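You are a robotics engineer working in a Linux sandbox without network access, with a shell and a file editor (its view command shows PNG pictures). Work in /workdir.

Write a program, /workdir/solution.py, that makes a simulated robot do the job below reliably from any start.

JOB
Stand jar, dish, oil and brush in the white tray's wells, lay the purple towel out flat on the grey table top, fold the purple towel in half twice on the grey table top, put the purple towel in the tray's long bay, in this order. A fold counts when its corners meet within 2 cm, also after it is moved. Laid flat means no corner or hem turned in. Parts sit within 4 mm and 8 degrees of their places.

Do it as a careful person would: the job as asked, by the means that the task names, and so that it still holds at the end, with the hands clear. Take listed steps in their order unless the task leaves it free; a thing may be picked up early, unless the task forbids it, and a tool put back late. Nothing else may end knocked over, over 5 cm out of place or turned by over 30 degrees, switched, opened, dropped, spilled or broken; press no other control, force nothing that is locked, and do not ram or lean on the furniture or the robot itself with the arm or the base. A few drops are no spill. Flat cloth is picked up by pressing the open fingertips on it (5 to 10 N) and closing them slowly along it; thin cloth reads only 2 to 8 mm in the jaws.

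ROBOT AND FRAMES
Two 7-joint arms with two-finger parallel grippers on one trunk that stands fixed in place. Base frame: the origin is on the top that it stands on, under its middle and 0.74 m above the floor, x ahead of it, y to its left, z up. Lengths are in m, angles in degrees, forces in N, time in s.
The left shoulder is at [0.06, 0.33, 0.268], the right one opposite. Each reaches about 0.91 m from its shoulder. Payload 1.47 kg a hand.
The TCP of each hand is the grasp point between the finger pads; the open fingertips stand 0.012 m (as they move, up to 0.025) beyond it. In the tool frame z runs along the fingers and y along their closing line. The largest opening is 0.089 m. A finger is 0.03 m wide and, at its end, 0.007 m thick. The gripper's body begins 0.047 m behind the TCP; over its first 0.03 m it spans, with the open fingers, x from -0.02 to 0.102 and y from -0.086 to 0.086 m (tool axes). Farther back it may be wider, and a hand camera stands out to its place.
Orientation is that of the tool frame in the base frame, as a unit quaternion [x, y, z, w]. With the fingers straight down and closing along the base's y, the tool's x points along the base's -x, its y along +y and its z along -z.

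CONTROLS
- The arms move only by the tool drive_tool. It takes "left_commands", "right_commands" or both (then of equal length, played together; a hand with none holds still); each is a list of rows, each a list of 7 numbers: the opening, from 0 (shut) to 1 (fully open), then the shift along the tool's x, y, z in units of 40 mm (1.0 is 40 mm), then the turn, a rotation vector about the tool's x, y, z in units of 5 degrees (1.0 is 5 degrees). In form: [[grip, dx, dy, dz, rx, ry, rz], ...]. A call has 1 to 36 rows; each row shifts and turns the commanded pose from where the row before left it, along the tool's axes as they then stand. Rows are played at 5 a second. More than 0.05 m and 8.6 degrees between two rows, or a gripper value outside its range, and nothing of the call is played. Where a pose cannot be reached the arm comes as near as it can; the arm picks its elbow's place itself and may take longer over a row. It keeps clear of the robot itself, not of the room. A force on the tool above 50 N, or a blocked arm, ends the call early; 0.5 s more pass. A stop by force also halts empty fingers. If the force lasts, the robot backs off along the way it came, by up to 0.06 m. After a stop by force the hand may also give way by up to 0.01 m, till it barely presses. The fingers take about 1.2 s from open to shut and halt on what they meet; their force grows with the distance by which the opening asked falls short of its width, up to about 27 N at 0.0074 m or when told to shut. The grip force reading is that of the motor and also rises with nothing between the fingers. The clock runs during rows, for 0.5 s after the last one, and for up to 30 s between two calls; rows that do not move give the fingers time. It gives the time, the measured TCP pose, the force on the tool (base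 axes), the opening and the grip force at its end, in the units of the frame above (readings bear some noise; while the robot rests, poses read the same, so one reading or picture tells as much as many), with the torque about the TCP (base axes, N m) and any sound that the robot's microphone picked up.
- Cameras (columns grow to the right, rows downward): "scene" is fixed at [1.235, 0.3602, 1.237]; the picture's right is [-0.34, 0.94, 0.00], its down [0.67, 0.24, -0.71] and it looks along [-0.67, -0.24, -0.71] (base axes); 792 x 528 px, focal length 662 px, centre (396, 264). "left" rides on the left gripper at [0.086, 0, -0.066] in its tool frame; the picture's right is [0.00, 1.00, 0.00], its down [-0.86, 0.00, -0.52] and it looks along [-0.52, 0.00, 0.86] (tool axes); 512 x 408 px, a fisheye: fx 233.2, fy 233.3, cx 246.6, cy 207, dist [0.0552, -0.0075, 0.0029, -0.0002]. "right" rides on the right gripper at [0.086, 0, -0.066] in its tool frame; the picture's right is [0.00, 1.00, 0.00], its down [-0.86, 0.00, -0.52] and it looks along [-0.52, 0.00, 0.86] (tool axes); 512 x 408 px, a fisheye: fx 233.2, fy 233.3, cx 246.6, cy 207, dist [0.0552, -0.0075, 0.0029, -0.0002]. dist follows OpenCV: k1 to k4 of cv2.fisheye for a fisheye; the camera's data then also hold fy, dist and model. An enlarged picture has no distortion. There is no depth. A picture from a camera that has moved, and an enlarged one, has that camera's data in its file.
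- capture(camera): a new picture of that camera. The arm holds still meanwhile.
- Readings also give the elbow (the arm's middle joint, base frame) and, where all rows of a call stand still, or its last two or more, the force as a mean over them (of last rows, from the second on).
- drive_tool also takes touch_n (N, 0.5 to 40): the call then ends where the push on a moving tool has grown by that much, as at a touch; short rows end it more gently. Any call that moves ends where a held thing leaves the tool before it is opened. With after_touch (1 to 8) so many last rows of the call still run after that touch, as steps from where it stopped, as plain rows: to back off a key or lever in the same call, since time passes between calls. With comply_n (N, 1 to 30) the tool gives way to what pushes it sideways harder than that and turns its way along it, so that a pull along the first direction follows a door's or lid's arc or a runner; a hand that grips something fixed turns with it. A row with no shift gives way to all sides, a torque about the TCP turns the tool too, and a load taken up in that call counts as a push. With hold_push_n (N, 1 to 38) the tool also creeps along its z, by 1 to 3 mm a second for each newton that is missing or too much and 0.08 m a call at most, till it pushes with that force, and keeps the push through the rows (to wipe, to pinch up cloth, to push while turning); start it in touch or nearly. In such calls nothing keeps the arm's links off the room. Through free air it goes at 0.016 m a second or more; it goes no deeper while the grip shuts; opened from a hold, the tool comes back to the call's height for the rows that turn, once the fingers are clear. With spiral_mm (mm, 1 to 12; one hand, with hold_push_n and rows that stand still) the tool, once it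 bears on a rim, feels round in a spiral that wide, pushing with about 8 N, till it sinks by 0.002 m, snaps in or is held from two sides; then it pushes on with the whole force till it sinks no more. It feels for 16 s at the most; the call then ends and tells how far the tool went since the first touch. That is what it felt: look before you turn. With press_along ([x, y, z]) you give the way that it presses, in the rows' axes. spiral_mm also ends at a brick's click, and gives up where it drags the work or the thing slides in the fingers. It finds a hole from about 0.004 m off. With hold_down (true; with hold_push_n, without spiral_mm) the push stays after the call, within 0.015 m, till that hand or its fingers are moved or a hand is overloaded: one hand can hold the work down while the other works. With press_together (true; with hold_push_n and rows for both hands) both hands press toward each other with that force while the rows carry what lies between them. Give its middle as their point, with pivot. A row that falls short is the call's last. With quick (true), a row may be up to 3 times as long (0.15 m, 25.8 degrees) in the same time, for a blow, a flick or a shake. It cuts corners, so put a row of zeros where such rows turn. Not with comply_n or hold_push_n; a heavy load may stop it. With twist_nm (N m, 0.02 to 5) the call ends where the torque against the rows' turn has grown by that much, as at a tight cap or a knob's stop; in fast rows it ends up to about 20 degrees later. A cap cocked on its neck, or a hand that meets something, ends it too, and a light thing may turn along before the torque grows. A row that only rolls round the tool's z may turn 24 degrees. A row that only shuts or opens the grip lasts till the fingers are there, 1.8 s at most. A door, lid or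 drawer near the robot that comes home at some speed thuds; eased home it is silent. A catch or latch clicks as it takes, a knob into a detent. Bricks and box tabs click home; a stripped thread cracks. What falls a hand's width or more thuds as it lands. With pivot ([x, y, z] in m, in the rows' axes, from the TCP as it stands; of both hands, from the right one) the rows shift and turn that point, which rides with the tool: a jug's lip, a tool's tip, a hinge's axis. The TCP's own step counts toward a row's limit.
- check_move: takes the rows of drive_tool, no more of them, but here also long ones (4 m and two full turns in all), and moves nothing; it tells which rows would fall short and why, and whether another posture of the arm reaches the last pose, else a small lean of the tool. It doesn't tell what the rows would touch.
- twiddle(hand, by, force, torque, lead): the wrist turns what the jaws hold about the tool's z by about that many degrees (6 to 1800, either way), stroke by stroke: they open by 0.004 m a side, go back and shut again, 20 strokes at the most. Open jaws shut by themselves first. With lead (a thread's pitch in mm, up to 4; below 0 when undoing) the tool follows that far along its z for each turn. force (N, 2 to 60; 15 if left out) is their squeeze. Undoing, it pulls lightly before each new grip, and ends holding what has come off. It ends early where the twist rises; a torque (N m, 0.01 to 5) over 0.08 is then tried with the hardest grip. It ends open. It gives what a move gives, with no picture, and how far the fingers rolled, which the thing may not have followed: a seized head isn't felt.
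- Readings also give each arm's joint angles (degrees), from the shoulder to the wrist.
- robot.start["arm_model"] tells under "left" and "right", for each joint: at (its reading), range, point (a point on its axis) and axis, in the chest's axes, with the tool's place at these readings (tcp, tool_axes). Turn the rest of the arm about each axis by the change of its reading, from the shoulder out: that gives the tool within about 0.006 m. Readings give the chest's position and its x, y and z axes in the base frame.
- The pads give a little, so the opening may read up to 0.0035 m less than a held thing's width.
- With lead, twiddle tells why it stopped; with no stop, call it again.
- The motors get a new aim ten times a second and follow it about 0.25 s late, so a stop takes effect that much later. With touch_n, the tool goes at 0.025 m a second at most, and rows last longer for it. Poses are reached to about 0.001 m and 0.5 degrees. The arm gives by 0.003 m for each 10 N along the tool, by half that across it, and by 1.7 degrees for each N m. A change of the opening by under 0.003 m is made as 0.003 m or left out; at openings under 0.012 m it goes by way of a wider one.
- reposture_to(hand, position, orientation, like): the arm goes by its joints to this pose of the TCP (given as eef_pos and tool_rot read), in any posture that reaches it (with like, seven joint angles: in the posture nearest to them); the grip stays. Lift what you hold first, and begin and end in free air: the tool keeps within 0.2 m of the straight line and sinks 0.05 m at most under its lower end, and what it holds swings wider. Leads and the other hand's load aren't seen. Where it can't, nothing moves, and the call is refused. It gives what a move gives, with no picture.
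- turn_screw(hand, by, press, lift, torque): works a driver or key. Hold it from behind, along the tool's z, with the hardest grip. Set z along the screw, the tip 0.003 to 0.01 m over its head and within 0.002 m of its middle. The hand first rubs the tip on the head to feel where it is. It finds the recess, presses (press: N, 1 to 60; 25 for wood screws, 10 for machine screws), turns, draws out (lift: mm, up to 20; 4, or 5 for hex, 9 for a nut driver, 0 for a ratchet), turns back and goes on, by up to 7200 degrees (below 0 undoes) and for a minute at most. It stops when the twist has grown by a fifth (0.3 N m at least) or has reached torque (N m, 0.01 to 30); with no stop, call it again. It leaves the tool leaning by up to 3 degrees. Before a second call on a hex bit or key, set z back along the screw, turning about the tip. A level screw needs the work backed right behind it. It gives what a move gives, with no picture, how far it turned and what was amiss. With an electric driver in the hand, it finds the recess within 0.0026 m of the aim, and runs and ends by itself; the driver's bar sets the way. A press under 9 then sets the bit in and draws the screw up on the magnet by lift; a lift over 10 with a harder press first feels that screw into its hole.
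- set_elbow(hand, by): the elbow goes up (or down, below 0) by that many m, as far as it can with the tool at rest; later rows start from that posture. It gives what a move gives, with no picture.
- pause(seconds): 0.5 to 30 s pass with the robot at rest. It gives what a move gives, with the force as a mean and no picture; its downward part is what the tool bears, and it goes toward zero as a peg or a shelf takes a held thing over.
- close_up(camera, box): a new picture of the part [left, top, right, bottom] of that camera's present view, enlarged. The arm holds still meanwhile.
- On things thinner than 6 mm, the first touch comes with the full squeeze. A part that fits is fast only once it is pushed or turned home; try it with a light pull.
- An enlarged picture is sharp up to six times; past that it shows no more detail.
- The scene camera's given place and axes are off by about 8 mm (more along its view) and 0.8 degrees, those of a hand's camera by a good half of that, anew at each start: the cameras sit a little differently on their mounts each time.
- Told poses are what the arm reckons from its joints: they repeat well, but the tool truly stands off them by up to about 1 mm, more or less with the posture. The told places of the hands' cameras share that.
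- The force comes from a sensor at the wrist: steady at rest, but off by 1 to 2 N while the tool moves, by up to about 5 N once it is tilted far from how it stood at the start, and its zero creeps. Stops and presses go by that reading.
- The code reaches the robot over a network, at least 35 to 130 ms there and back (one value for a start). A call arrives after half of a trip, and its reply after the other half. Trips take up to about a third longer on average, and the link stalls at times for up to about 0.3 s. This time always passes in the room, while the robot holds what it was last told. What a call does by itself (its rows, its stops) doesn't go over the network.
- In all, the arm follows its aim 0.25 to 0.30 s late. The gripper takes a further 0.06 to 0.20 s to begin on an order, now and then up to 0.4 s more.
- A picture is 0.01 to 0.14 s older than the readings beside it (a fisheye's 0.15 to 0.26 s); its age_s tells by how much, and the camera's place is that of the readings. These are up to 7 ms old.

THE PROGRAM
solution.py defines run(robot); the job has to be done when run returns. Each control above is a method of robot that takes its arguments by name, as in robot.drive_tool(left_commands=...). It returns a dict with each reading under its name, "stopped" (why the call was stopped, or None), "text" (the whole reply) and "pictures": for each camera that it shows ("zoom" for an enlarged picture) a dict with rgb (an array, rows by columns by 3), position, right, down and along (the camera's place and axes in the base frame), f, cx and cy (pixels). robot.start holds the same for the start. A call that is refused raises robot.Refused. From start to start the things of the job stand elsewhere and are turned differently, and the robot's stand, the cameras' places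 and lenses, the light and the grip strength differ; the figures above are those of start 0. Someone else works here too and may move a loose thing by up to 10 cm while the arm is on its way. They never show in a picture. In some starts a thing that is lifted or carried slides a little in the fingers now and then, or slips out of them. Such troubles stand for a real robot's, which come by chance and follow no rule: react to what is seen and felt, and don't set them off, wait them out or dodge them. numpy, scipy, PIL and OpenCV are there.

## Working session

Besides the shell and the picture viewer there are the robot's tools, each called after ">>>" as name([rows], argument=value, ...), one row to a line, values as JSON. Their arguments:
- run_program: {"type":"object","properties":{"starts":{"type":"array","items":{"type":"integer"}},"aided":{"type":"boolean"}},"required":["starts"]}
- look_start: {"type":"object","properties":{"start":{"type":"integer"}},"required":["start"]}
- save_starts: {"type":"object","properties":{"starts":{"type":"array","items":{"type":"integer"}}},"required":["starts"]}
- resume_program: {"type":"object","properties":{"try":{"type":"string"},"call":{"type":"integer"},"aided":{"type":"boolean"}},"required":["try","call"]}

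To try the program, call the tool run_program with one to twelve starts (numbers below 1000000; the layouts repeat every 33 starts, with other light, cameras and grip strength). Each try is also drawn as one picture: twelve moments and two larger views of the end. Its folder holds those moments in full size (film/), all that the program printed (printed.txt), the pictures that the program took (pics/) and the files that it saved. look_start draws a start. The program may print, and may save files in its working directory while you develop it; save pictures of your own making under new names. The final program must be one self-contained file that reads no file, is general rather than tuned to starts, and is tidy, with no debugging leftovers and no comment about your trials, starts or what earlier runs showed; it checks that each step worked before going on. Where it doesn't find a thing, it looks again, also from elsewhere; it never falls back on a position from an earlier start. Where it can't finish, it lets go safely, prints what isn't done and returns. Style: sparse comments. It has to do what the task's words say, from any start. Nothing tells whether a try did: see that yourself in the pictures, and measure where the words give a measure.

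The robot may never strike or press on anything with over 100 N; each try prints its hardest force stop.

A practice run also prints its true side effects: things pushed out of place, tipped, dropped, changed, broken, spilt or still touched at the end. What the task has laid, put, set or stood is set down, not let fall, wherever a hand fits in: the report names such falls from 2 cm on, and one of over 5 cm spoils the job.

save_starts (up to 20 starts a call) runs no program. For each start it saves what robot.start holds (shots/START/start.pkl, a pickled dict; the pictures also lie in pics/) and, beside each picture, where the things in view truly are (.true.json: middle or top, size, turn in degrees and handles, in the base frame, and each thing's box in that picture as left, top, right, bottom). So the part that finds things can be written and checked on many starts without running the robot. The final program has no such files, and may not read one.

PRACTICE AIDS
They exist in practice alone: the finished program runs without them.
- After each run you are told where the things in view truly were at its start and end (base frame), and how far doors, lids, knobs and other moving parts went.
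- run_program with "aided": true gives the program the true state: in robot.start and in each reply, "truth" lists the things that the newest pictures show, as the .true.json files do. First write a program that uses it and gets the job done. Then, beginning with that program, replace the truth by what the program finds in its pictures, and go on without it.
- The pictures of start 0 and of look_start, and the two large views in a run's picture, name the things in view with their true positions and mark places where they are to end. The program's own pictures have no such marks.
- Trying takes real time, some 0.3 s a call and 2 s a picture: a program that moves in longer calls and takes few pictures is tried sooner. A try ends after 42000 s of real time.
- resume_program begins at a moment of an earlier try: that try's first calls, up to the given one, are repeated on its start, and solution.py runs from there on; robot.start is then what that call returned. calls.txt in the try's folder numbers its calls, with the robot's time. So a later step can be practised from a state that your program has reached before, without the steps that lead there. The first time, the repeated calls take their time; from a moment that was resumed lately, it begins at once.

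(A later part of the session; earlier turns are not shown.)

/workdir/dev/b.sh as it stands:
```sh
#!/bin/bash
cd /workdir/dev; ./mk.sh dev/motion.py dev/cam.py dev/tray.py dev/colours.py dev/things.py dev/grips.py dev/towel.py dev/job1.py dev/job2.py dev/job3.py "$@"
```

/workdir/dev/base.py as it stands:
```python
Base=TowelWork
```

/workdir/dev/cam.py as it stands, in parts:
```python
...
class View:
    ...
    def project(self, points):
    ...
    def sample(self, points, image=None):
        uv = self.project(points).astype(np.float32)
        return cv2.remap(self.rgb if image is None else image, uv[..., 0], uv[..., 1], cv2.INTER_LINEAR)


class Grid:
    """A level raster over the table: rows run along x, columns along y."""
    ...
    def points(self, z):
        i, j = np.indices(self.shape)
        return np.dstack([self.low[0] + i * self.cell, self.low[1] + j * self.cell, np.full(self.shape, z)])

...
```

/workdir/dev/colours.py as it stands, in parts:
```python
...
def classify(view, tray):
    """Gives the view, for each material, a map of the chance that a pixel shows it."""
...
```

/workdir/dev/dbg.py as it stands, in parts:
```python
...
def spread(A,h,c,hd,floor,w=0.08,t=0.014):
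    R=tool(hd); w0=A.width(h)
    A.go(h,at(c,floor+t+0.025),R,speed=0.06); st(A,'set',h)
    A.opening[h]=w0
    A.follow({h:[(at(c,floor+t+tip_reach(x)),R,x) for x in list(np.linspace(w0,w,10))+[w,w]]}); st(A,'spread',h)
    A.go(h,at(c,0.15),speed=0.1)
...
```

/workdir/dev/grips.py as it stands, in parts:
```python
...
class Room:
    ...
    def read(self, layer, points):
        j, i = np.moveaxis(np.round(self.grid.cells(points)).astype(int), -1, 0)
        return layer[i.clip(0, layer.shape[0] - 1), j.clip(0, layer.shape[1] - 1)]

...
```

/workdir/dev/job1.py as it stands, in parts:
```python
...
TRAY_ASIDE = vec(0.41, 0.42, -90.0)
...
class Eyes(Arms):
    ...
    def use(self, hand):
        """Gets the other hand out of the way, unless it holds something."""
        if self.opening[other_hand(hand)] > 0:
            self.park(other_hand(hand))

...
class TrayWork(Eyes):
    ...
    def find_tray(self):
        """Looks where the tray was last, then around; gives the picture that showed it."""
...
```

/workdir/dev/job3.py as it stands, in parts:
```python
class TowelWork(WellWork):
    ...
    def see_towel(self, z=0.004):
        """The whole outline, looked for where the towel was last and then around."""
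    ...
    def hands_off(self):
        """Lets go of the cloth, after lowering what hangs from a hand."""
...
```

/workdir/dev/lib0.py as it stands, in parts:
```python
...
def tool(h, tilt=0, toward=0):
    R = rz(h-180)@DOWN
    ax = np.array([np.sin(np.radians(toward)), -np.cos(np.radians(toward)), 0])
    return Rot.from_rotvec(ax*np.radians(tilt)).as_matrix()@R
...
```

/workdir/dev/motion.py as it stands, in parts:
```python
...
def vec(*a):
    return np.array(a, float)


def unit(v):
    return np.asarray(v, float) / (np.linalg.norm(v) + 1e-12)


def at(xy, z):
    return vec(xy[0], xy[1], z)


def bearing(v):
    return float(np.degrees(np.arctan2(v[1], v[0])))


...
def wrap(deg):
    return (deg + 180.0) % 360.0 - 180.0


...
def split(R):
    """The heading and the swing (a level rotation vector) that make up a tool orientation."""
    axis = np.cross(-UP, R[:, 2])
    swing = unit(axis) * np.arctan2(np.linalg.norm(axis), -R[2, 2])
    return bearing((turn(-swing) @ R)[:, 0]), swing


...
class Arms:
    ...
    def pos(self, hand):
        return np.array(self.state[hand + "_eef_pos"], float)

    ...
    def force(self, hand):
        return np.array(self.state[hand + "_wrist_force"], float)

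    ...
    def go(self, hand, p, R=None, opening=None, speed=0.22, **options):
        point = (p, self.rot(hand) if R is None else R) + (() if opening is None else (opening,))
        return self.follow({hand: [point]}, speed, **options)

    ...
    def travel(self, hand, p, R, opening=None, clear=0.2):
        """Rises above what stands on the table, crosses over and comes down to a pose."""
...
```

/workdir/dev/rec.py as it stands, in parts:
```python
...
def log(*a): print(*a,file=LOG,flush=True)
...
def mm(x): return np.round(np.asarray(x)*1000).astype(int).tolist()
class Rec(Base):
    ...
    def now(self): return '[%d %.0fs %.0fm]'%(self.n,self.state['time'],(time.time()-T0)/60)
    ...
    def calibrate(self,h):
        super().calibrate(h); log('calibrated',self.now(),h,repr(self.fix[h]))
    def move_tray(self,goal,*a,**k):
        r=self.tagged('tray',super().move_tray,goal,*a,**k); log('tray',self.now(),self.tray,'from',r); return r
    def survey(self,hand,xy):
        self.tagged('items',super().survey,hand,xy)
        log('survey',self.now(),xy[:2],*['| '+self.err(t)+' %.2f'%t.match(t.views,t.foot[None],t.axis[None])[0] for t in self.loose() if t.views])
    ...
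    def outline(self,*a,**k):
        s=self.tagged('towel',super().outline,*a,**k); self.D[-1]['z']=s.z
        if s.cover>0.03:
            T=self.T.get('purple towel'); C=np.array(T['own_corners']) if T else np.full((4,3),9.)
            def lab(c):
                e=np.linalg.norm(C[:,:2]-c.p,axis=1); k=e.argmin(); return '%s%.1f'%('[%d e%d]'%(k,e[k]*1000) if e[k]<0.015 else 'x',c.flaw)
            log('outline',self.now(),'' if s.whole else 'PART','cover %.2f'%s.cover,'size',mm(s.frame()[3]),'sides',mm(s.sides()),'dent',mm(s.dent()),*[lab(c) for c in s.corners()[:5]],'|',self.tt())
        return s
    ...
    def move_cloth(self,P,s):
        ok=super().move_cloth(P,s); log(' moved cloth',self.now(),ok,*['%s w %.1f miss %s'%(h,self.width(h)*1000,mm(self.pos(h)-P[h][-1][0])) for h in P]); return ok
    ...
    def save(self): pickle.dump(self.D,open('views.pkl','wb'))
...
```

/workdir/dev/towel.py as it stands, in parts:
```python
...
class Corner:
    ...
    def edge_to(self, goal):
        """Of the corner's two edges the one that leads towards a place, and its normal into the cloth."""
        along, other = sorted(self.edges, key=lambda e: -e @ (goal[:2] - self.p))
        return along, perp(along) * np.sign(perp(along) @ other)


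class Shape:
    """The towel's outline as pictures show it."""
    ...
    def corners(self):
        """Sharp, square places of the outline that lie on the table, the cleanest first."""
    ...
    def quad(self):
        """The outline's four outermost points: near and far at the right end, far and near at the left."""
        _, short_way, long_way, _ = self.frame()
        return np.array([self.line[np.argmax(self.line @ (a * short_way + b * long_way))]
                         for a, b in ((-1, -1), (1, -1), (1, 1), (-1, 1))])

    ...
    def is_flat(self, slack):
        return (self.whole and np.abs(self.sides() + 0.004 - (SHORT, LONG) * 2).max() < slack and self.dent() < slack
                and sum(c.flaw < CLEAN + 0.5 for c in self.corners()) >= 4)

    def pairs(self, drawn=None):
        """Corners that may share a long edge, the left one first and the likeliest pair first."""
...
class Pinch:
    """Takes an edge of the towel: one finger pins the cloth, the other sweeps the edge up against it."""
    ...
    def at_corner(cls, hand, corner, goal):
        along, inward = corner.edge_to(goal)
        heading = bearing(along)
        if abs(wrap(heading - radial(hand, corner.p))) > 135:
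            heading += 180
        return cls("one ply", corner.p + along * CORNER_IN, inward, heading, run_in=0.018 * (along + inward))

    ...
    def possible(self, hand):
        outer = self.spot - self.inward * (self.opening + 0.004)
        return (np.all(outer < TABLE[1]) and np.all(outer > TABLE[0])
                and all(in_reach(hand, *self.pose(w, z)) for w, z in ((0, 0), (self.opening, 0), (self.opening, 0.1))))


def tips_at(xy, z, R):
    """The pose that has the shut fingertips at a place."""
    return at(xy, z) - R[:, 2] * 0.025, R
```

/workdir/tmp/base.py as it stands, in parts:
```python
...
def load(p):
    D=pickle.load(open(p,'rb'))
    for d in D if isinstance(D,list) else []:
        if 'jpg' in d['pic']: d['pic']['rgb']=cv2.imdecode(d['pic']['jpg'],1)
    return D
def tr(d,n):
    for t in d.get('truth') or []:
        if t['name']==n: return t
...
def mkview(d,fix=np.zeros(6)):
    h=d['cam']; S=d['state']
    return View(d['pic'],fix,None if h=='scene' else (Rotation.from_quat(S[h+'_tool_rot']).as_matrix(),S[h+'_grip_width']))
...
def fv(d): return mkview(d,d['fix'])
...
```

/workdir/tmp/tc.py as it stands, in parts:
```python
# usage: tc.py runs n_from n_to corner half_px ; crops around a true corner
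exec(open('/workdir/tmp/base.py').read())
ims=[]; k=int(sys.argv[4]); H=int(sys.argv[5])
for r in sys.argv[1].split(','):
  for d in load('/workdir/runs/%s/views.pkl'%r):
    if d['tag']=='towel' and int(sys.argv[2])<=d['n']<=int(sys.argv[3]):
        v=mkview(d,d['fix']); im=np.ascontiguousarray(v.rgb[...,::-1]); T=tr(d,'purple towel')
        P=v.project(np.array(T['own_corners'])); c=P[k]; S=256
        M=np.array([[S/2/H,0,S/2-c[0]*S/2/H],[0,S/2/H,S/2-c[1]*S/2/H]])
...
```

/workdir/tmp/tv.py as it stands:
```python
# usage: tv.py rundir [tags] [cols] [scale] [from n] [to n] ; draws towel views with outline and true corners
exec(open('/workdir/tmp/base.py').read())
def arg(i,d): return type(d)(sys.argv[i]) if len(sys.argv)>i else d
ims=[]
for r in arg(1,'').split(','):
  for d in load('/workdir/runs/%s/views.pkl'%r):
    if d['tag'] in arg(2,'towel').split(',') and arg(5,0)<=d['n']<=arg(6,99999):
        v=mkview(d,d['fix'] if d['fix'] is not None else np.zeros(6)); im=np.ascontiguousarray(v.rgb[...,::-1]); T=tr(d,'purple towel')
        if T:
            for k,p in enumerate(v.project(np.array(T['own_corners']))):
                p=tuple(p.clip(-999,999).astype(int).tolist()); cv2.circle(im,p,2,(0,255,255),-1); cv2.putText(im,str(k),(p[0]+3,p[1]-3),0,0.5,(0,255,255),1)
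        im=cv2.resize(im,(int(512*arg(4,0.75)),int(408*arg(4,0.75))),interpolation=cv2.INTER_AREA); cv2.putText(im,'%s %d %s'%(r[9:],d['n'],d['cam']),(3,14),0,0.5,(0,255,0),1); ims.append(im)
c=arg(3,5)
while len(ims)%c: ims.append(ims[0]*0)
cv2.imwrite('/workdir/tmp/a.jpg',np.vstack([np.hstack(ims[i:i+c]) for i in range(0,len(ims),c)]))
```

View /workdir/tmp/a.jpg

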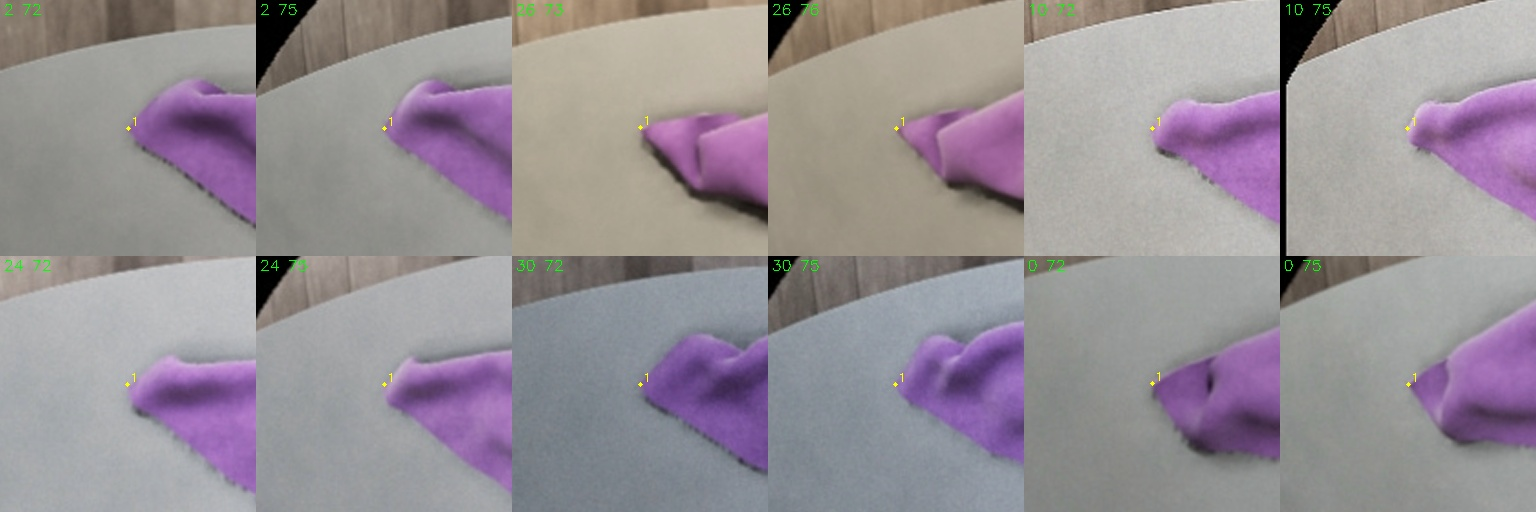

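```bash
cd /workdir; ls runs/049_start2 runs/044_start0; for r in 044_start0 044_start16 044_start21 044_start27 049_start2 049_start10 049_start24 049_start26 049_start30; do echo == $r; grep -E "^(outline| pinch| moved| taut| laid|!!|FLAT)" runs/$r/log.txt | sed -n 3,11p | sed -E 's/size.*dent/dent/; s/ miss \[[^]]*\]//g' | cut -c1-200; done
```

```text
runs/044_start0:
calls.txt
film.png
log.txt
printed.txt
solution.py
views.pkl

runs/049_start2:
calls.txt
film.png
log.txt
printed.txt
solution.py
views.pkl
== 044_start0
 pinch [63 110s 3m] True right [587, -345] hd 39 w 7.1 dz -2
 moved cloth [64 115s 3m] True right w 3.2
outline [74 129s 3m]  cover 0.35 dent 79 [2 e2]1.2 [1 e4]2.5 x2.9 [0 e9]3.8 x4.1 | TRUE [[376, -293, 27], [502, -78, 14], [547, -420, 3], [455, -264, 3]] top 61 open 0.37 spread 345
 pinch [82 152s 4m] True left [509, -96] hd -65 w 6.0 dz -2 right [543, -395] hd 92 w 4.8 dz -2
 moved cloth [83 156s 5m] True left w 3.2 right w 4.8
 taut True 0.366 [ 0.3 -2.9  0. ] [ 0.2  2.7 -0.7]
 moved cloth [85 163s 5m] True left w 3.2 right w 4.8
 laid 0.360
outline [97 181s 6m]  cover 1.00 dent 12 [3 e2]1.1 [0 e2]1.4 [2 e4]1.6 [1 e2]1.8 | TRUE [[316, 233, 3], [589, 223, 12], [586, -186, 4], [314, -187, 3]] top 12 open 1.00 spread 498
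== 044_start16
 pinch [63 116s 2m] True right [567, -435] hd 28 w 6.5 dz -1
 moved cloth [64 121s 3m] True right w 3.2
outline [74 133s 3m]  cover 0.36 dent 76 [2 e1]1.0 [1 e2]2.3 [0 e3]2.6 x3.0 x3.1 | TRUE [[376, -295, 5], [508, -78, 12], [561, -417, 3], [440, -291, 3]] top 57 open 0.38 spread 343
 pinch [82 156s 4m] True left [511, -100] hd -76 w 6.0 dz -1 right [555, -394] hd 100 w 4.8 dz -2
 moved cloth [83 160s 4m] True left w 2.9 right w 4.3
 taut True 0.369 [-0.1 -3.1 -0.5] [ 0.2  2.5 -0.6]
 moved cloth [85 166s 5m] True left w 2.9 right w 4.3
 laid 0.363
outline [97 185s 5m]  cover 1.00 dent 14 [1 e2]1.2 [3 e1]1.3 [0 e4]1.4 [2 e2]1.8 | TRUE [[302, 224, 3], [578, 226, 8], [586, -184, 3], [316, -194, 3]] top 10 open 1.00 spread 497
== 044_start21
 pinch [63 112s 3m] True right [573, -419] hd 21 w 6.4 dz -2
 moved cloth [64 118s 3m] True right w 4.4
outline [74 132s 4m]  cover 0.37 dent 80 [2 e1]1.3 [0 e2]2.0 [1 e7]2.6 x3.2 x4.4 | TRUE [[360, -279, 4], [526, -87, 10], [507, -464, 3], [458, -285, 3]] top 78 open 0.39 spread 377
 pinch [82 149s 4m] True left [530, -117] hd -91 w 2.8 dz 1 right [511, -440] hd 78 w 4.8 dz -2
 moved cloth [83 153s 4m] True left w 2.8 right w 4.4
 taut True 0.369 [ 0.1 -2.6 -0.4] [ 0.   3.1 -0.5]
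 moved cloth [85 160s 5m] True left w 2.8 right w 4.4
 laid 0.363
outline [97 175s 5m]  cover 1.00 dent 14 [3 e0]1.1 [0 e3]1.7 [1 e4]1.7 [2 e1]1.8 | TRUE [[299, 217, 3], [575, 227, 3], [589, -185, 3], [318, -200, 3]] top 9 open 1.00 spread 498
== 044_start27
 pinch [63 110s 3m] True right [546, -274] hd 43 w 6.3 dz -2
 moved cloth [64 115s 3m] True right w 4.4
outline [74 128s 3m]  cover 0.38 dent 86 [2 e1]0.9 [0 e2]1.7 [1 e13]2.8 x2.9 x3.4 | TRUE [[338, -196, 9], [533, -20, 3], [498, -366, 3], [423, -204, 3]] top 64 open 0.40 spread 348
 pinch [82 149s 4m] True left [504, -39] hd -131 w 5.7 dz -2 right [498, -341] hd 89 w 6.1 dz -2
 moved cloth [83 152s 5m] True left w 2.7 right w 6.1
 taut True 0.356 [ 0.  -2.4 -0.1] [ 0.6  2.6 -0.2]
 moved cloth [85 159s 5m] True left w 2.7 right w 6.1
 laid 0.350
outline [97 175s 5m]  cover 0.95 dent 18 [0 e1]1.0 [1 e1]1.4 [2 e0]1.4 [3 e2]1.5 | TRUE [[345, 233, 3], [575, 229, 3], [589, -178, 3], [315, -184, 3]] top 26 open 0.94 spread 488
== 049_start2
 pinch [63 108s 2m] True right [580, -361] hd 33 w 6.0 dz -2
 moved cloth [65 114s 3m] True right w 4.7
outline [75 125s 3m]  cover 0.36 dent 73 [2 e2]1.3 [1 e2]1.5 [0 e8]3.8 | TRUE [[373, -287, 27], [510, -87, 3], [491, -464, 3], [455, -271, 3]] top 69 open 0.37 spread 377
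 pinch [83 144s 3m] True left [519, -108] hd -62 w 4.7 dz -2 right [497, -441] hd 68 w 4.7 dz -2
 moved cloth [85 148s 4m] True left w 4.4 right w 4.7
 taut True 0.360 [ 0.3 -2.6 -0.2] [ 0.   2.9 -0.5]
 moved cloth [88 155s 4m] True left w 4.4 right w 4.7
 laid 0.354
outline [100 172s 5m]  cover 1.00 dent 12 [0 e2]1.0 [1 e3]1.0 [3 e0]1.1 [2 e1]1.9 | TRUE [[305, 230, 3], [580, 227, 6], [589, -179, 4], [317, -187, 3]] top 10 open 1.00 spread 498
== 049_start10
 pinch [63 107s 2m] True right [567, -407] hd 32 w 8.0 dz -2
 moved cloth [65 113s 3m] True right w 6.9
outline [75 127s 3m]  cover 0.36 dent 72 [2 e2]1.2 [0 e1]1.9 [1 e3]2.0 x3.3 x3.4 | TRUE [[366, -285, 3], [529, -85, 3], [536, -439, 3], [451, -304, 3]] top 59 open 0.38 spread 354
 pinch [83 148s 4m] True left [529, -111] hd -84 w 7.6 dz -2 right [533, -414] hd 91 w 6.9 dz -2
 moved cloth [85 152s 4m] True left w 6.9 right w 6.9
 taut True 0.359 [-0.2 -1.5 -0.1] [-0.2  1.2 -0.1]
 moved cloth [88 161s 5m] True left w 6.9 right w 6.9
 laid 0.353
outline [100 177s 5m]  cover 1.00 dent 12 [1 e2]1.0 [3 e1]1.2 [0 e2]1.3 [2 e3]1.8 | TRUE [[308, 231, 3], [579, 226, 10], [586, -181, 4], [314, -189, 3]] top 12 open 1.00 spread 497
== 049_start24
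== 049_start26
 pinch [64 114s 2m] True right [590, -283] hd 35 w 3.5 dz -1
 moved cloth [66 119s 3m] True right w 3.3
outline [76 133s 3m]  cover 0.34 dent 75 [2 e1]1.1 [1 e5]2.1 [0 e7]4.5 | TRUE [[394, -237, 33], [520, -18, 20], [548, -351, 3], [453, -191, 3]] top 58 open 0.36 spread 334
 pinch [84 150s 3m] True left [529, -34] hd -65 w 5.3 dz -0 right [546, -326] hd 91 w 4.4 dz -2
 moved cloth [86 155s 4m] True left w 3.3 right w 4.4
 taut True 0.372 [-0.1 -2.2  0. ] [-0.1  2.2 -0.2]
 moved cloth [89 163s 4m] True left w 3.3 right w 4.4
 laid 0.366
outline [101 180s 5m]  cover 1.00 dent 16 [1 e1]1.1 [3 e3]1.4 [0 e3]1.4 [2 e5]1.7 | TRUE [[307, 224, 3], [583, 223, 6], [587, -188, 3], [314, -194, 3]] top 10 open 1.00 spread 498
== 049_start30
 pinch [63 113s 2m] True right [597, -309] hd 43 w 7.2 dz -2
 moved cloth [65 119s 3m] True right w 6.0
outline [75 132s 3m]  cover 0.36 dent 82 [2 e2]1.4 [0 e5]2.3 [1 e3]2.6 x3.0 x3.1 | TRUE [[375, -264, 16], [525, -52, 3], [547, -396, 3], [454, -234, 3]] top 59 open 0.39 spread 345
 pinch [83 152s 4m] True left [507, -72] hd -126 w 6.0 dz -2 right [544, -371] hd 91 w 6.5 dz -2
 moved cloth [85 157s 4m] True left w 2.4 right w 6.5
 taut True 0.396 [ 0.1 -2.  -0.1] [ 0.2  1.5 -0.2]
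 moved cloth [88 165s 5m] True left w 2.4 right w 6.5
 laid 0.390
outline [100 183s 5m]  cover 1.01 dent 15 [0 e1]1.2 [2 e2]1.4 [1 e1]1.4 [3 e1]1.6 | TRUE [[309, 214, 3], [580, 213, 3], [588, -198, 3], [315, -205, 3]] top 9 open 1.00 spread 498
```

```bash
cd /workdir; python3 tmp/tv.py 052_start2,052_start26 towel 4 0.75 54 77
```

```text
(no output)
```

View /workdir/tmp/a.jpg

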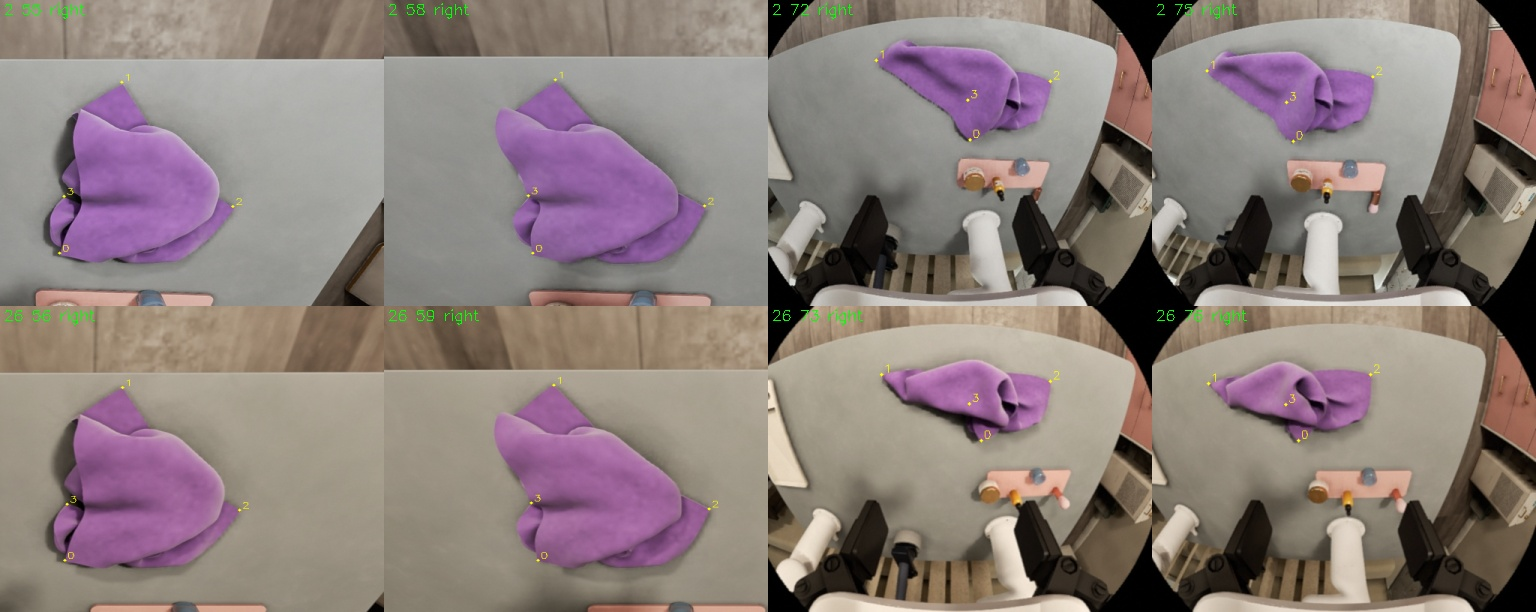

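```bash
cd /workdir; cat > dev/e28.py <<'E'
def shove(self, shape, shift):
    spot = shape.middle + unit(shift) * 0.045
    R = tool(bearing(shift))
    self.use("right")
    self.travel("right", at(spot, 0.09), R, 0.08)
    self.go("right", at(spot, 0.018), R, touch_n=4)
    log(' shove z', mm(self.pos('right')), self.force('right'))
    self.go("right", self.pos("right") + at(shift, 0), speed=0.08)
    log(' shove z', mm(self.pos('right')), self.force('right'))
    self.go("right", at(self.pos("right"), 0.16))
    self.towel = shape.middle + shift

def run(robot):
    A=Rec(robot); A.limit=900
    try:
        A.find_tray(); A.calibrate('left'); A.calibrate('right')
        home=A.move_tray(TRAY_ASIDE); A.room.survey(A.tray)
        s=A.see_towel(); a,b=s.pairs()[0]
        shove(A,s,vec(0.56,-0.04)-a.p)
        s=A.see_towel(); a,b=s.pairs()[0]
        pinch = Pinch.at_corner("left", a, b.p); log(pinch.possible('left'))
        A.use('left'); A.pinch({'left':pinch})
        goal = vec(0.5, b.p[1] + 0.33)
        swing = wrap(bearing(b.p - goal) - bearing(a.edge_to(b.p)[0]))
        sweep = [(0.03, 0.04), (0.4, 0.12), (1, 0.08)]
        A.move_cloth({"left": [tips_at(pinch.held + f * (goal - pinch.held), z, tool(pinch.heading + min(1.5 * f, 1) * swing)) for f, z in sweep]}, 0.1)
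        s=A.outline('right',b.p-(0,0.07),0.004)
        b=min(s.corners(),key=lambda c:np.linalg.norm(c.p-b.p))
        P={'right':Pinch.at_corner('right',b,goal)}
        A.pinch(P); A.spread(P); A.hands_off(); s=A.see_towel()
        log('FLAT',A.now(),s.is_flat(0.016))
    except Exception:
        log(traceback.format_exc()[-900:]); print('EXC',traceback.format_exc()[-100:])
    finally: A.save()
E
dev/b.sh dev/base.py dev/rec.py dev/e28.py
cat > tmp/l.sh <<'E'
#!/bin/bash
# usage: l.sh run [first line]
for d in /workdir/runs/$1*; do echo "== ${d##*/}"; grep -vE "^(calibrated|tray|  +[~^])" $d/log.txt | tail -n +${2:-1} | sed -E 's/size \[[^]]*\] //; s/ miss \[[^]]*\]//g; s/, /,/g; s/ [0-9]+m\]/]/; s/ spread [0-9]+//; s/ open [0-9.]+//' | cut -c1-220; done
E
chmod +x tmp/l.sh
```

```text
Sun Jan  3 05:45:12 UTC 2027
```

>>> run_program(starts=[2,10,24,26], aided=true)

```text
start 2: the program ran to its end; ended at 202 s after 113 calls; force stops 0; side effects: none; picture: runs/053_start2/film.png
truly, at the start (base frame, m): manicure tray middle [0.451, 0.306, 0.009], turned 164.0 degrees; hand cream jar middle [0.268, -0.288, 0.025], turned 87.0 degrees; dappen dish middle [0.299, -0.407, 0.021], turned 96.0 degrees; cuticle oil bottle middle [0.247, -0.351, 0.044], turned 55.0 degrees; dust brush middle [0.174, -0.485, 0.012], turned 73.0 degrees; purple towel middle [0.473, -0.371, 0.022], its own corners [[0.4, -0.289, 0.027], [0.603, -0.349, 0.004], [0.461, -0.484, 0.003], [0.477, -0.295, 0.007]], 28% lying open; grey table top top [0.225, -0.05, 0.0], turned 90.0 degrees; tray's long bay top [0.461, 0.341, 0.004], turned 164.0 degrees; care board middle [0.263, -0.373, 0.003], turned 87.0 degrees
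truly, at the end (base frame, m): manicure tray middle [0.41, 0.42, 0.009], turned -90.0 degrees; hand cream jar middle [0.268, -0.288, 0.025], turned 87.0 degrees; dappen dish middle [0.299, -0.407, 0.021], turned 96.0 degrees; cuticle oil bottle middle [0.247, -0.351, 0.044], turned 55.0 degrees; dust brush middle [0.174, -0.485, 0.012], turned 73.0 degrees; purple towel middle [0.469, 0.026, 0.005], its own corners [[0.426, 0.16, 0.003], [0.619, 0.18, 0.007], [0.597, -0.168, 0.003], [0.322, -0.166, 0.003]], 86% lying open; grey table top top [0.225, -0.05, 0.0], turned 90.0 degrees; tray's long bay top [0.374, 0.42, 0.004], turned -90.0 degrees

start 10: the program ran to its end; ended at 202 s after 113 calls; force stops 0; side effects: none; picture: runs/053_start10/film.png
truly, at the start (base frame, m): manicure tray middle [0.32, 0.268, 0.009], turned -116.0 degrees; hand cream jar middle [0.272, -0.26, 0.025], turned 85.0 degrees; dappen dish middle [0.221, -0.374, 0.021], turned 59.0 degrees; cuticle oil bottle middle [0.179, -0.241, 0.013], turned 86.0 degrees; dust brush middle [0.297, -0.463, 0.044], turned -113.0 degrees; purple towel middle [0.46, -0.417, 0.022], its own corners [[0.388, -0.335, 0.027], [0.59, -0.395, 0.004], [0.448, -0.53, 0.003], [0.465, -0.341, 0.007]], 27% lying open; grey table top top [0.225, -0.05, 0.0], turned 90.0 degrees; tray's long bay top [0.287, 0.284, 0.004], turned -116.0 degrees
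truly, at the end (base frame, m): manicure tray middle [0.41, 0.42, 0.009], turned -90.0 degrees; hand cream jar middle [0.272, -0.26, 0.025], turned 85.0 degrees; dappen dish middle [0.221, -0.374, 0.021], turned 59.0 degrees; cuticle oil bottle middle [0.179, -0.241, 0.013], turned 86.0 degrees; dust brush middle [0.297, -0.463, 0.044], turned -113.0 degrees; purple towel middle [0.448, 0.011, 0.003], its own corners [[0.301, 0.219, 0.003], [0.577, 0.226, 0.008], [0.594, -0.185, 0.003], [0.318, -0.199, 0.003]], 100% lying open; grey table top top [0.225, -0.05, 0.0], turned 90.0 degrees; tray's long bay top [0.374, 0.42, 0.004], turned -90.0 degrees

start 24: the program ran to its end; ended at 211 s after 113 calls; force stops 0; side effects: none; picture: runs/053_start24/film.png
truly, at the start (base frame, m): manicure tray middle [0.437, 0.32, 0.009], turned -153.0 degrees; hand cream jar middle [0.212, -0.28, 0.024], turned -122.0 degrees; dappen dish middle [0.282, -0.425, 0.021], turned -115.0 degrees; cuticle oil bottle middle [0.173, -0.387, 0.013], turned 91.0 degrees; dust brush middle [0.179, -0.439, 0.012], turned -102.0 degrees; purple towel middle [0.444, -0.346, 0.022], its own corners [[0.348, -0.293, 0.027], [0.559, -0.282, 0.004], [0.471, -0.456, 0.003], [0.422, -0.273, 0.007]], 27% lying open; grey table top top [0.225, -0.05, 0.0], turned 90.0 degrees; tray's long bay top [0.42, 0.352, 0.004], turned -153.0 degrees; care board middle [0.265, -0.37, 0.003], turned 90.0 degrees
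truly, at the end (base frame, m): manicure tray middle [0.411, 0.418, 0.009], turned -90.0 degrees; hand cream jar middle [0.212, -0.28, 0.024], turned -122.0 degrees; dappen dish middle [0.282, -0.425, 0.021], turned -115.0 degrees; cuticle oil bottle middle [0.173, -0.387, 0.013], turned 91.0 degrees; dust brush middle [0.179, -0.439, 0.012], turned -102.0 degrees; purple towel middle [0.448, 0.007, 0.003], its own corners [[0.302, 0.218, 0.003], [0.579, 0.223, 0.009], [0.594, -0.188, 0.003], [0.32, -0.2, 0.003]], 100% lying open; grey table top top [0.225, -0.05, 0.0], turned 90.0 degrees; tray's long bay top [0.375, 0.418, 0.004], turned -90.0 degrees

start 26: the program ran to its end; ended at 206 s after 114 calls; force stops 0; side effects: none; picture: runs/053_start26/film.png
truly, at the start (base frame, m): manicure tray middle [0.39, 0.304, 0.009], turned 139.0 degrees; hand cream jar middle [0.249, -0.253, 0.025], turned -79.0 degrees; dappen dish middle [0.293, -0.378, 0.021], turned 63.0 degrees; cuticle oil bottle middle [0.226, -0.328, 0.044], turned -93.0 degrees; dust brush middle [0.232, -0.462, 0.044], turned 169.0 degrees; purple towel middle [0.482, -0.296, 0.022], its own corners [[0.407, -0.216, 0.027], [0.611, -0.27, 0.004], [0.474, -0.409, 0.003], [0.484, -0.22, 0.007]], 27% lying open; grey table top top [0.225, -0.05, 0.0], turned 90.0 degrees; tray's long bay top [0.413, 0.331, 0.004], turned 139.0 degrees; care board middle [0.254, -0.372, 0.003], turned 90.0 degrees
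truly, at the end (base frame, m): manicure tray middle [0.409, 0.418, 0.009], turned -90.0 degrees; hand cream jar middle [0.249, -0.253, 0.025], turned -79.0 degrees; dappen dish middle [0.293, -0.378, 0.021], turned 63.0 degrees; cuticle oil bottle middle [0.226, -0.328, 0.044], turned -93.0 degrees; dust brush middle [0.232, -0.462, 0.044], turned 169.0 degrees; purple towel middle [0.449, 0.003, 0.003], its own corners [[0.302, 0.214, 0.003], [0.58, 0.218, 0.009], [0.595, -0.192, 0.003], [0.32, -0.206, 0.003]], 100% lying open; grey table top top [0.225, -0.05, 0.0], turned 90.0 degrees; tray's long bay top [0.373, 0.418, 0.004], turned -90.0 degrees
```

```bash
cd /workdir; tmp/l.sh 053 2; python3 tmp/tv.py 053_start2,053_start10,053_start24,053_start26 towel 6 0.5 74 200
```

```text
== 053_start10
outline [58 95s]  cover 0.27 sides [134,195,194,119] dent 28 [1 e1]0.6 [2 e1]1.3 x4.5 x4.5 [3 e12]4.8 | TRUE [[388,-335,27],[590,-395,4],[448,-530,3],[465,-341,7]] top 53
 shove z [469,-381,33] [0.5 0.  2.5]
 shove z [440,-24,33] [-0.4 -1.3  2.4]
outline [71 119s]  cover 0.28 sides [82,199,160,216] dent 53 [1 e1]1.1 [2 e2]1.4 x2.9 [3 e14]3.8 x3.9 | TRUE [[359,23,32],[555,-105,4],[406,-183,3],[430,11,3]] top 50
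outline [77 125s]  cover 0.28 sides [86,199,165,216] dent 51 [1 e1]1.0 [2 e1]1.1 x2.4 [3 e12]3.7 x4.0 | TRUE [[359,23,32],[555,-105,4],[406,-183,3],[430,11,3]] top 50
True
 pinch [83 146s] True left [530,-106] hd -176 w 6.0 dz -2
 moved cloth [85 151s] True left w 2.8
outline [91 158s]  cover 0.36 sides [97,373,27,360] dent 83 [2 e2]1.8 x2.7 x2.7 x2.8 x3.3 | TRUE [[333,19,28],[505,164,96],[455,-152,3],[418,36,3]] top 96
 pinch [96 174s] True right [461,-127] hd 72 w 6.4 dz -2
 moved cloth [98 177s] True left w 2.8 right w 6.4
 taut True 0.365 [ 0.  -2.6 -0.2] [-0.3  2.3 -0.3]
 moved cloth [101 185s] True left w 2.8 right w 6.4
 laid 0.359
outline [113 202s]  cover 1.00 sides [272,411,271,413] dent 13 [3 e2]1.2 [2 e2]1.3 [0 e2]1.5 [1 e2]1.6 | TRUE [[301,219,3],[577,226,8],[594,-185,3],[318,-199,3]] top 8
FLAT [113 202s] True
== 053_start2
outline [58 102s]  cover 0.27 sides [132,196,176,131] dent 40 [1 e2]0.8 [2 e2]1.6 x4.4 x4.7 [3 e8]4.9 | TRUE [[400,-289,27],[603,-349,4],[461,-484,3],[477,-295,7]] top 53
 shove z [479,-335,33] [0.5 0.4 2.8]
 shove z [437,-25,31] [ 0.4 -1.1  2.8]
outline [71 126s]  cover 0.28 sides [67,210,146,224] dent 65 [1 e2]0.8 [2 e1]1.1 x3.3 x4.4 x4.9 | TRUE [[363,22,38],[559,-96,4],[414,-180,3],[441,3,9]] top 50
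outline [77 133s]  cover 0.29 sides [68,215,150,226] dent 64 [1 e1]0.9 [2 e2]1.1 x3.2 x4.7 | TRUE [[363,22,38],[559,-96,4],[414,-180,3],[441,3,9]] top 50
True
 pinch [83 147s] True left [533,-97] hd 3 w 6.5 dz -2
 moved cloth [85 151s] True left w 3.9
outline [91 158s]  cover 0.39 sides [100,371,20,361] dent 91 [2 e2]1.1 x2.3 x3.6 x4.4 | TRUE [[339,20,44],[504,166,91],[468,-143,3],[417,41,9]] top 91
 pinch [96 170s] True right [471,-119] hd 78 w 4.7 dz -2
 moved cloth [98 176s] True left w 3.6 right w 4.7
 taut True 0.355 [ 0.  -2.4 -0.4] [-0.2  2.5 -0.4]
 moved cloth [101 184s] True left w 3.9 right w 4.7
 laid 0.349
outline [113 202s]  cover 0.87 sides [270,377,268,334] dent 14 [3 e0]1.2 x1.2 [2 e2]1.4 x1.8 [1 e4]2.6 | TRUE [[426,160,3],[619,180,7],[597,-168,3],[322,-166,3]] top 37
FLAT [113 202s] False
== 053_start24
outline [58 103s]  cover 0.27 sides [140,195,193,111] dent 32 [1 e3]0.8 [2 e3]1.7 x3.7 x4.2 x5.2 | TRUE [[348,-293,27],[559,-282,4],[471,-456,3],[422,-273,7]] top 53
 shove z [444,-310,35] [ 0.6 -0.4  1.7]
 shove z [449,-68,35] [-0.3 -1.2  2.1]
outline [71 127s]  cover 0.28 sides [161,83,219,204] dent 52 [1 e3]1.1 [2 e3]1.6 x3.4 x4.2 x4.3 | TRUE [[350,-49,32],[575,-67,4],[469,-222,3],[419,-33,3]] top 52
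outline [77 133s]  cover 0.28 sides [165,82,219,207] dent 54 [1 e2]0.7 [2 e2]1.7 x3.6 x4.2 x4.7 | TRUE [[350,-49,32],[575,-67,4],[469,-222,3],[419,-33,3]] top 52
True
 pinch [83 153s] True left [551,-79] hd -150 w 6.5 dz -2
 moved cloth [85 158s] True left w 2.8
outline [91 165s]  cover 0.36 sides [97,392,7,387] dent 96 [2 e3]1.2 x3.2 x4.3 x4.6 | TRUE [[335,-52,29],[502,130,89],[489,-198,3],[413,-23,3]] top 89
 pinch [96 181s] True right [487,-174] hd 85 w 5.9 dz -2
 moved cloth [98 185s] True left w 2.8 right w 5.9
 taut True 0.375 [ 0.1 -2.6  0. ] [-0.3  2.3 -0.6]
 moved cloth [101 193s] True left w 2.8 right w 5.9
 laid 0.369
outline [113 210s]  cover 1.00 sides [269,408,275,414] dent 13 [3 e0]1.0 [0 e2]1.1 [2 e4]1.5 [1 e3]1.9 | TRUE [[302,218,3],[579,223,9],[594,-188,3],[320,-200,3]] top 9
FLAT [113 210s] True
== 053_start26
outline [59 105s]  cover 0.27 sides [124,197,175,137] dent 42 [1 e1]0.7 [2 e0]1.2 x4.2 [3 e14]4.7 x4.8 | TRUE [[407,-216,27],[611,-270,4],[474,-409,3],[484,-220,7]] top 53
 shove z [487,-261,35] [0.4 0.2 2.9]
 shove z [434,-32,37] [ 0.1 -0.6  0.6]
outline [72 127s]  cover 0.29 sides [204,217,150,98] dent 51 [2 e2]1.2 [1 e2]1.3 x5.2 x5.5 | TRUE [[371,11,41],[558,-143,4],[389,-207,3],[443,-26,6]] top 48
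outline [78 134s]  cover 0.29 sides [208,220,155,97] dent 54 [1 e1]1.0 [2 e1]1.0 x4.5 x5.4 | TRUE [[371,11,41],[558,-143,4],[389,-207,3],[443,-26,6]] top 48
True
 pinch [84 149s] True left [533,-143] hd -178 w 4.0 dz -2
 moved cloth [86 154s] True left w 2.9
outline [92 161s]  cover 0.36 sides [96,366,15,372] dent 104 [2 e1]1.4 x2.2 x4.7 | TRUE [[335,-4,43],[507,141,90],[474,-164,3],[414,12,4]] top 90
 pinch [97 174s] True right [477,-139] hd 80 w 4.4 dz -1
 moved cloth [99 178s] True left w 2.9 right w 4.4
 taut True 0.375 [-0.1 -2.3 -0.4] [-0.2  2.  -0.2]
 moved cloth [102 187s] True left w 2.9 right w 4.4
 laid 0.369
outline [114 206s]  cover 1.00 sides [269,410,274,412] dent 15 [2 e1]1.3 [0 e3]1.4 [1 e1]1.7 [3 e4]1.9 | TRUE [[302,214,3],[580,218,9],[595,-192,3],[320,-206,3]] top 9
FLAT [114 206s] True
```

View /workdir/tmp/a.jpg

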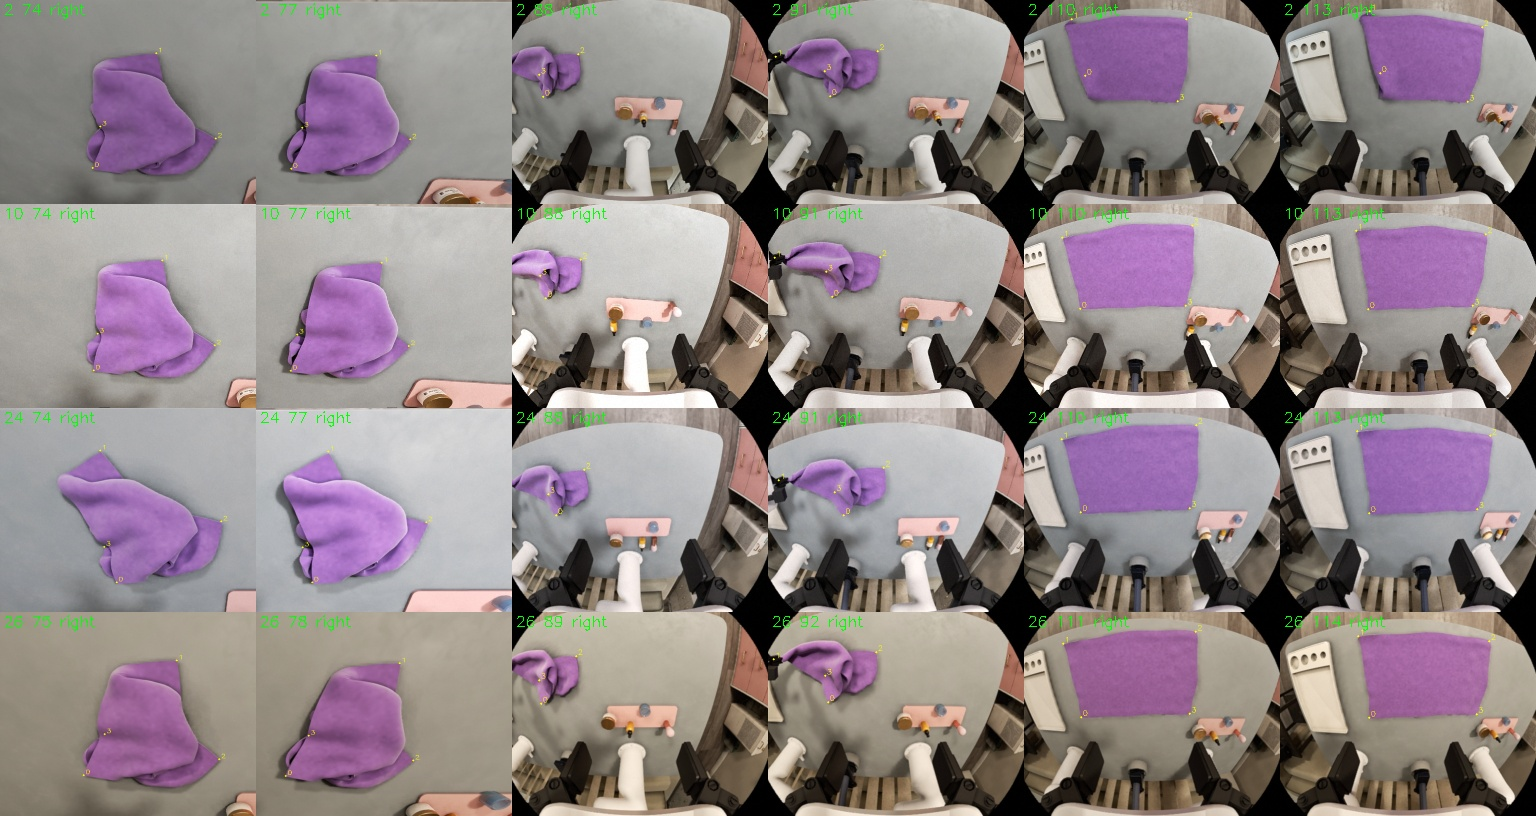

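```bash
cd /workdir; cat > tmp/tc2.py <<'E'
# usage: tc2.py run:n,run:n corner half cols [size]
exec(open('/workdir/tmp/base.py').read())
ims=[]; k=sys.argv[2]; H=int(sys.argv[3]); S=int(sys.argv[5]) if len(sys.argv)>5 else 256; cache={}
for rn in sys.argv[1].split(','):
  r,*ns=rn.split(':')
  for d in cache.setdefault(r,load('/workdir/runs/%s/views.pkl'%r)):
    if str(d['n']) in ns:
        v=mkview(d,d['fix'] if d['fix'] is not None else np.zeros(6)); im=np.ascontiguousarray(v.rgb[...,::-1]); T=tr(d,'purple towel')
        P=v.project(np.array(T['own_corners'])); c=P[int(k)] if k!='m' else P.mean(0)
        M=np.array([[S/2/H,0,S/2-c[0]*S/2/H],[0,S/2/H,S/2-c[1]*S/2/H]])
        o=cv2.warpAffine(im,M,(S,S),flags=cv2.INTER_CUBIC)
        for j,p in enumerate(P):
            q=tuple((M@np.r_[p,1]).clip(-999,999).astype(int).tolist()); cv2.circle(o,q,2,(0,255,255),-1); cv2.putText(o,str(j),(q[0]+3,q[1]-3),0,0.4,(0,255,255),1)
        cv2.putText(o,'%s %d'%(r[9:],d['n']),(3,14),0,0.5,(0,255,0),1); ims.append(o)
c=int(sys.argv[4])
while len(ims)%c: ims.append(ims[0]*0)
cv2.imwrite('/workdir/tmp/a.jpg',np.vstack([np.hstack(ims[i:i+c]) for i in range(0,len(ims),c)]))
E
python3 tmp/tc2.py 052_start0:143:146:147,052_start10:240:243:244,052_start24:191:194:195,052_start30:143:146:147 m 55 6
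```

```text
(no output)
```

View /workdir/tmp/a.jpg

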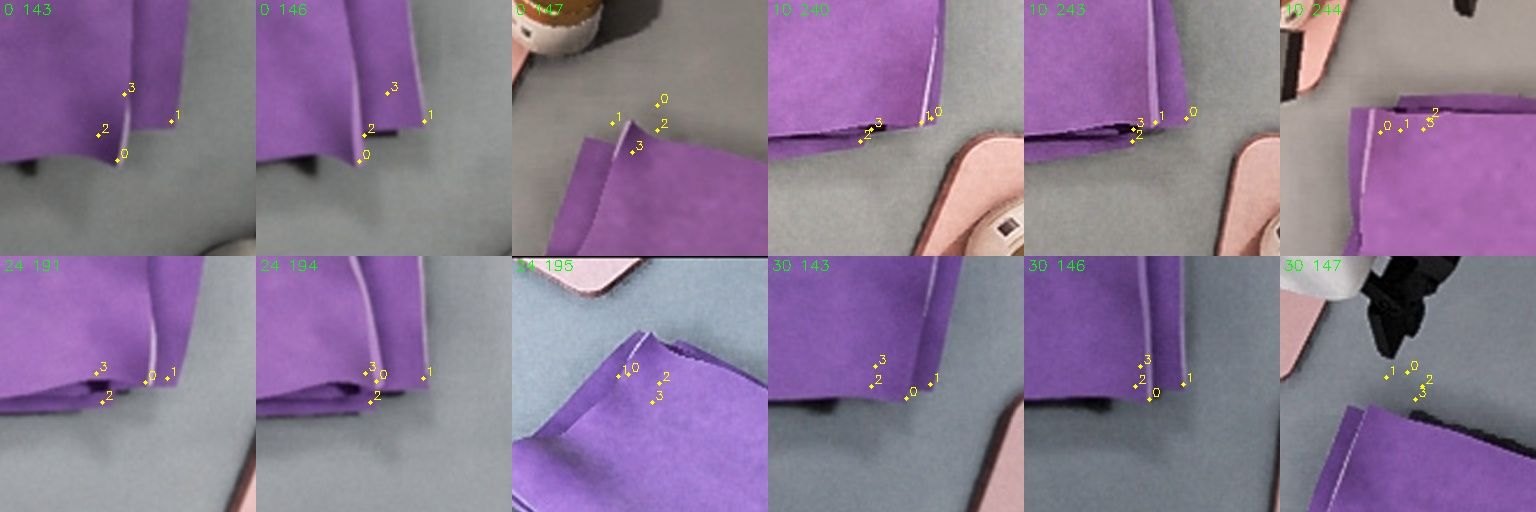

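```bash
cd /workdir; cat > tmp/q.py <<'E'
exec(open('/workdir/tmp/base.py').read())
mm=lambda x: np.round(np.asarray(x)*1000).astype(int).tolist()
ims=[]
for r,ns in (('052_start10',(197,219)),('052_start24',(148,170)),('052_start30',(100,122)),('052_start0',(100,122))):
    D=load('/workdir/runs/%s/views.pkl'%r)
    for n in ns:
        i=[k for k,d in enumerate(D) if d['n']==n][0]
        s=Shape([classify(fv(d),d['tray']) for d in D[i-1:i+1]],D[i]['z'])
        print(r,n,mm(s.quad()),mm(tr(D[i],'purple towel')['own_corners']), mm(fv(D[i]).origin))
    g=Grid((0.28,-0.24),(0.5,0.28),0.00068); ims.append(fv(D[i]).sample(g.points(0.008))[::-1,::-1,::-1])
cv2.imwrite('/workdir/tmp/a.jpg',np.vstack([np.hstack(ims[:2]),np.hstack(ims[2:])]))
E
python3 tmp/q.py
```

```text
052_start10 197 [[316, -187], [584, -187], [590, 226], [316, 229]] [[592, 228, 4], [314, 232, 3], [316, -188, 7], [588, -185, 10]] [534, 89, 371]
052_start10 219 [[319, -184], [447, -198], [445, 226], [310, 229]] [[311, 228, 14], [319, 233, 3], [317, -187, 5], [325, -187, 10]] [472, 89, 370]
052_start24 148 [[317, -183], [587, -185], [584, 226], [313, 233]] [[314, 238, 4], [591, 227, 3], [592, -184, 3], [316, -183, 3]] [524, 91, 358]
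052_start24 170 [[311, -186], [444, -194], [444, 228], [307, 233]] [[315, 238, 3], [312, 232, 19], [312, -184, 12], [320, -182, 3]] [464, 92, 358]
052_start30 100 [[317, -186], [588, -185], [588, 221], [316, 228]] [[315, 231, 3], [590, 222, 3], [591, -184, 3], [316, -189, 3]] [523, 90, 370]
052_start30 122 [[312, -190], [447, -201], [448, 220], [312, 225]] [[317, 228, 3], [315, 223, 17], [314, -190, 14], [320, -191, 3]] [465, 86, 370]
052_start0 100 [[317, -190], [588, -182], [579, 226], [307, 225]] [[305, 227, 3], [582, 227, 8], [591, -183, 3], [316, -193, 3]] [524, 91, 355]
052_start0 122 [[308, -185], [443, -202], [443, 221], [315, 225]] [[311, 227, 3], [316, 226, 9], [309, -185, 13], [322, -193, 3]] [461, 84, 355]
```

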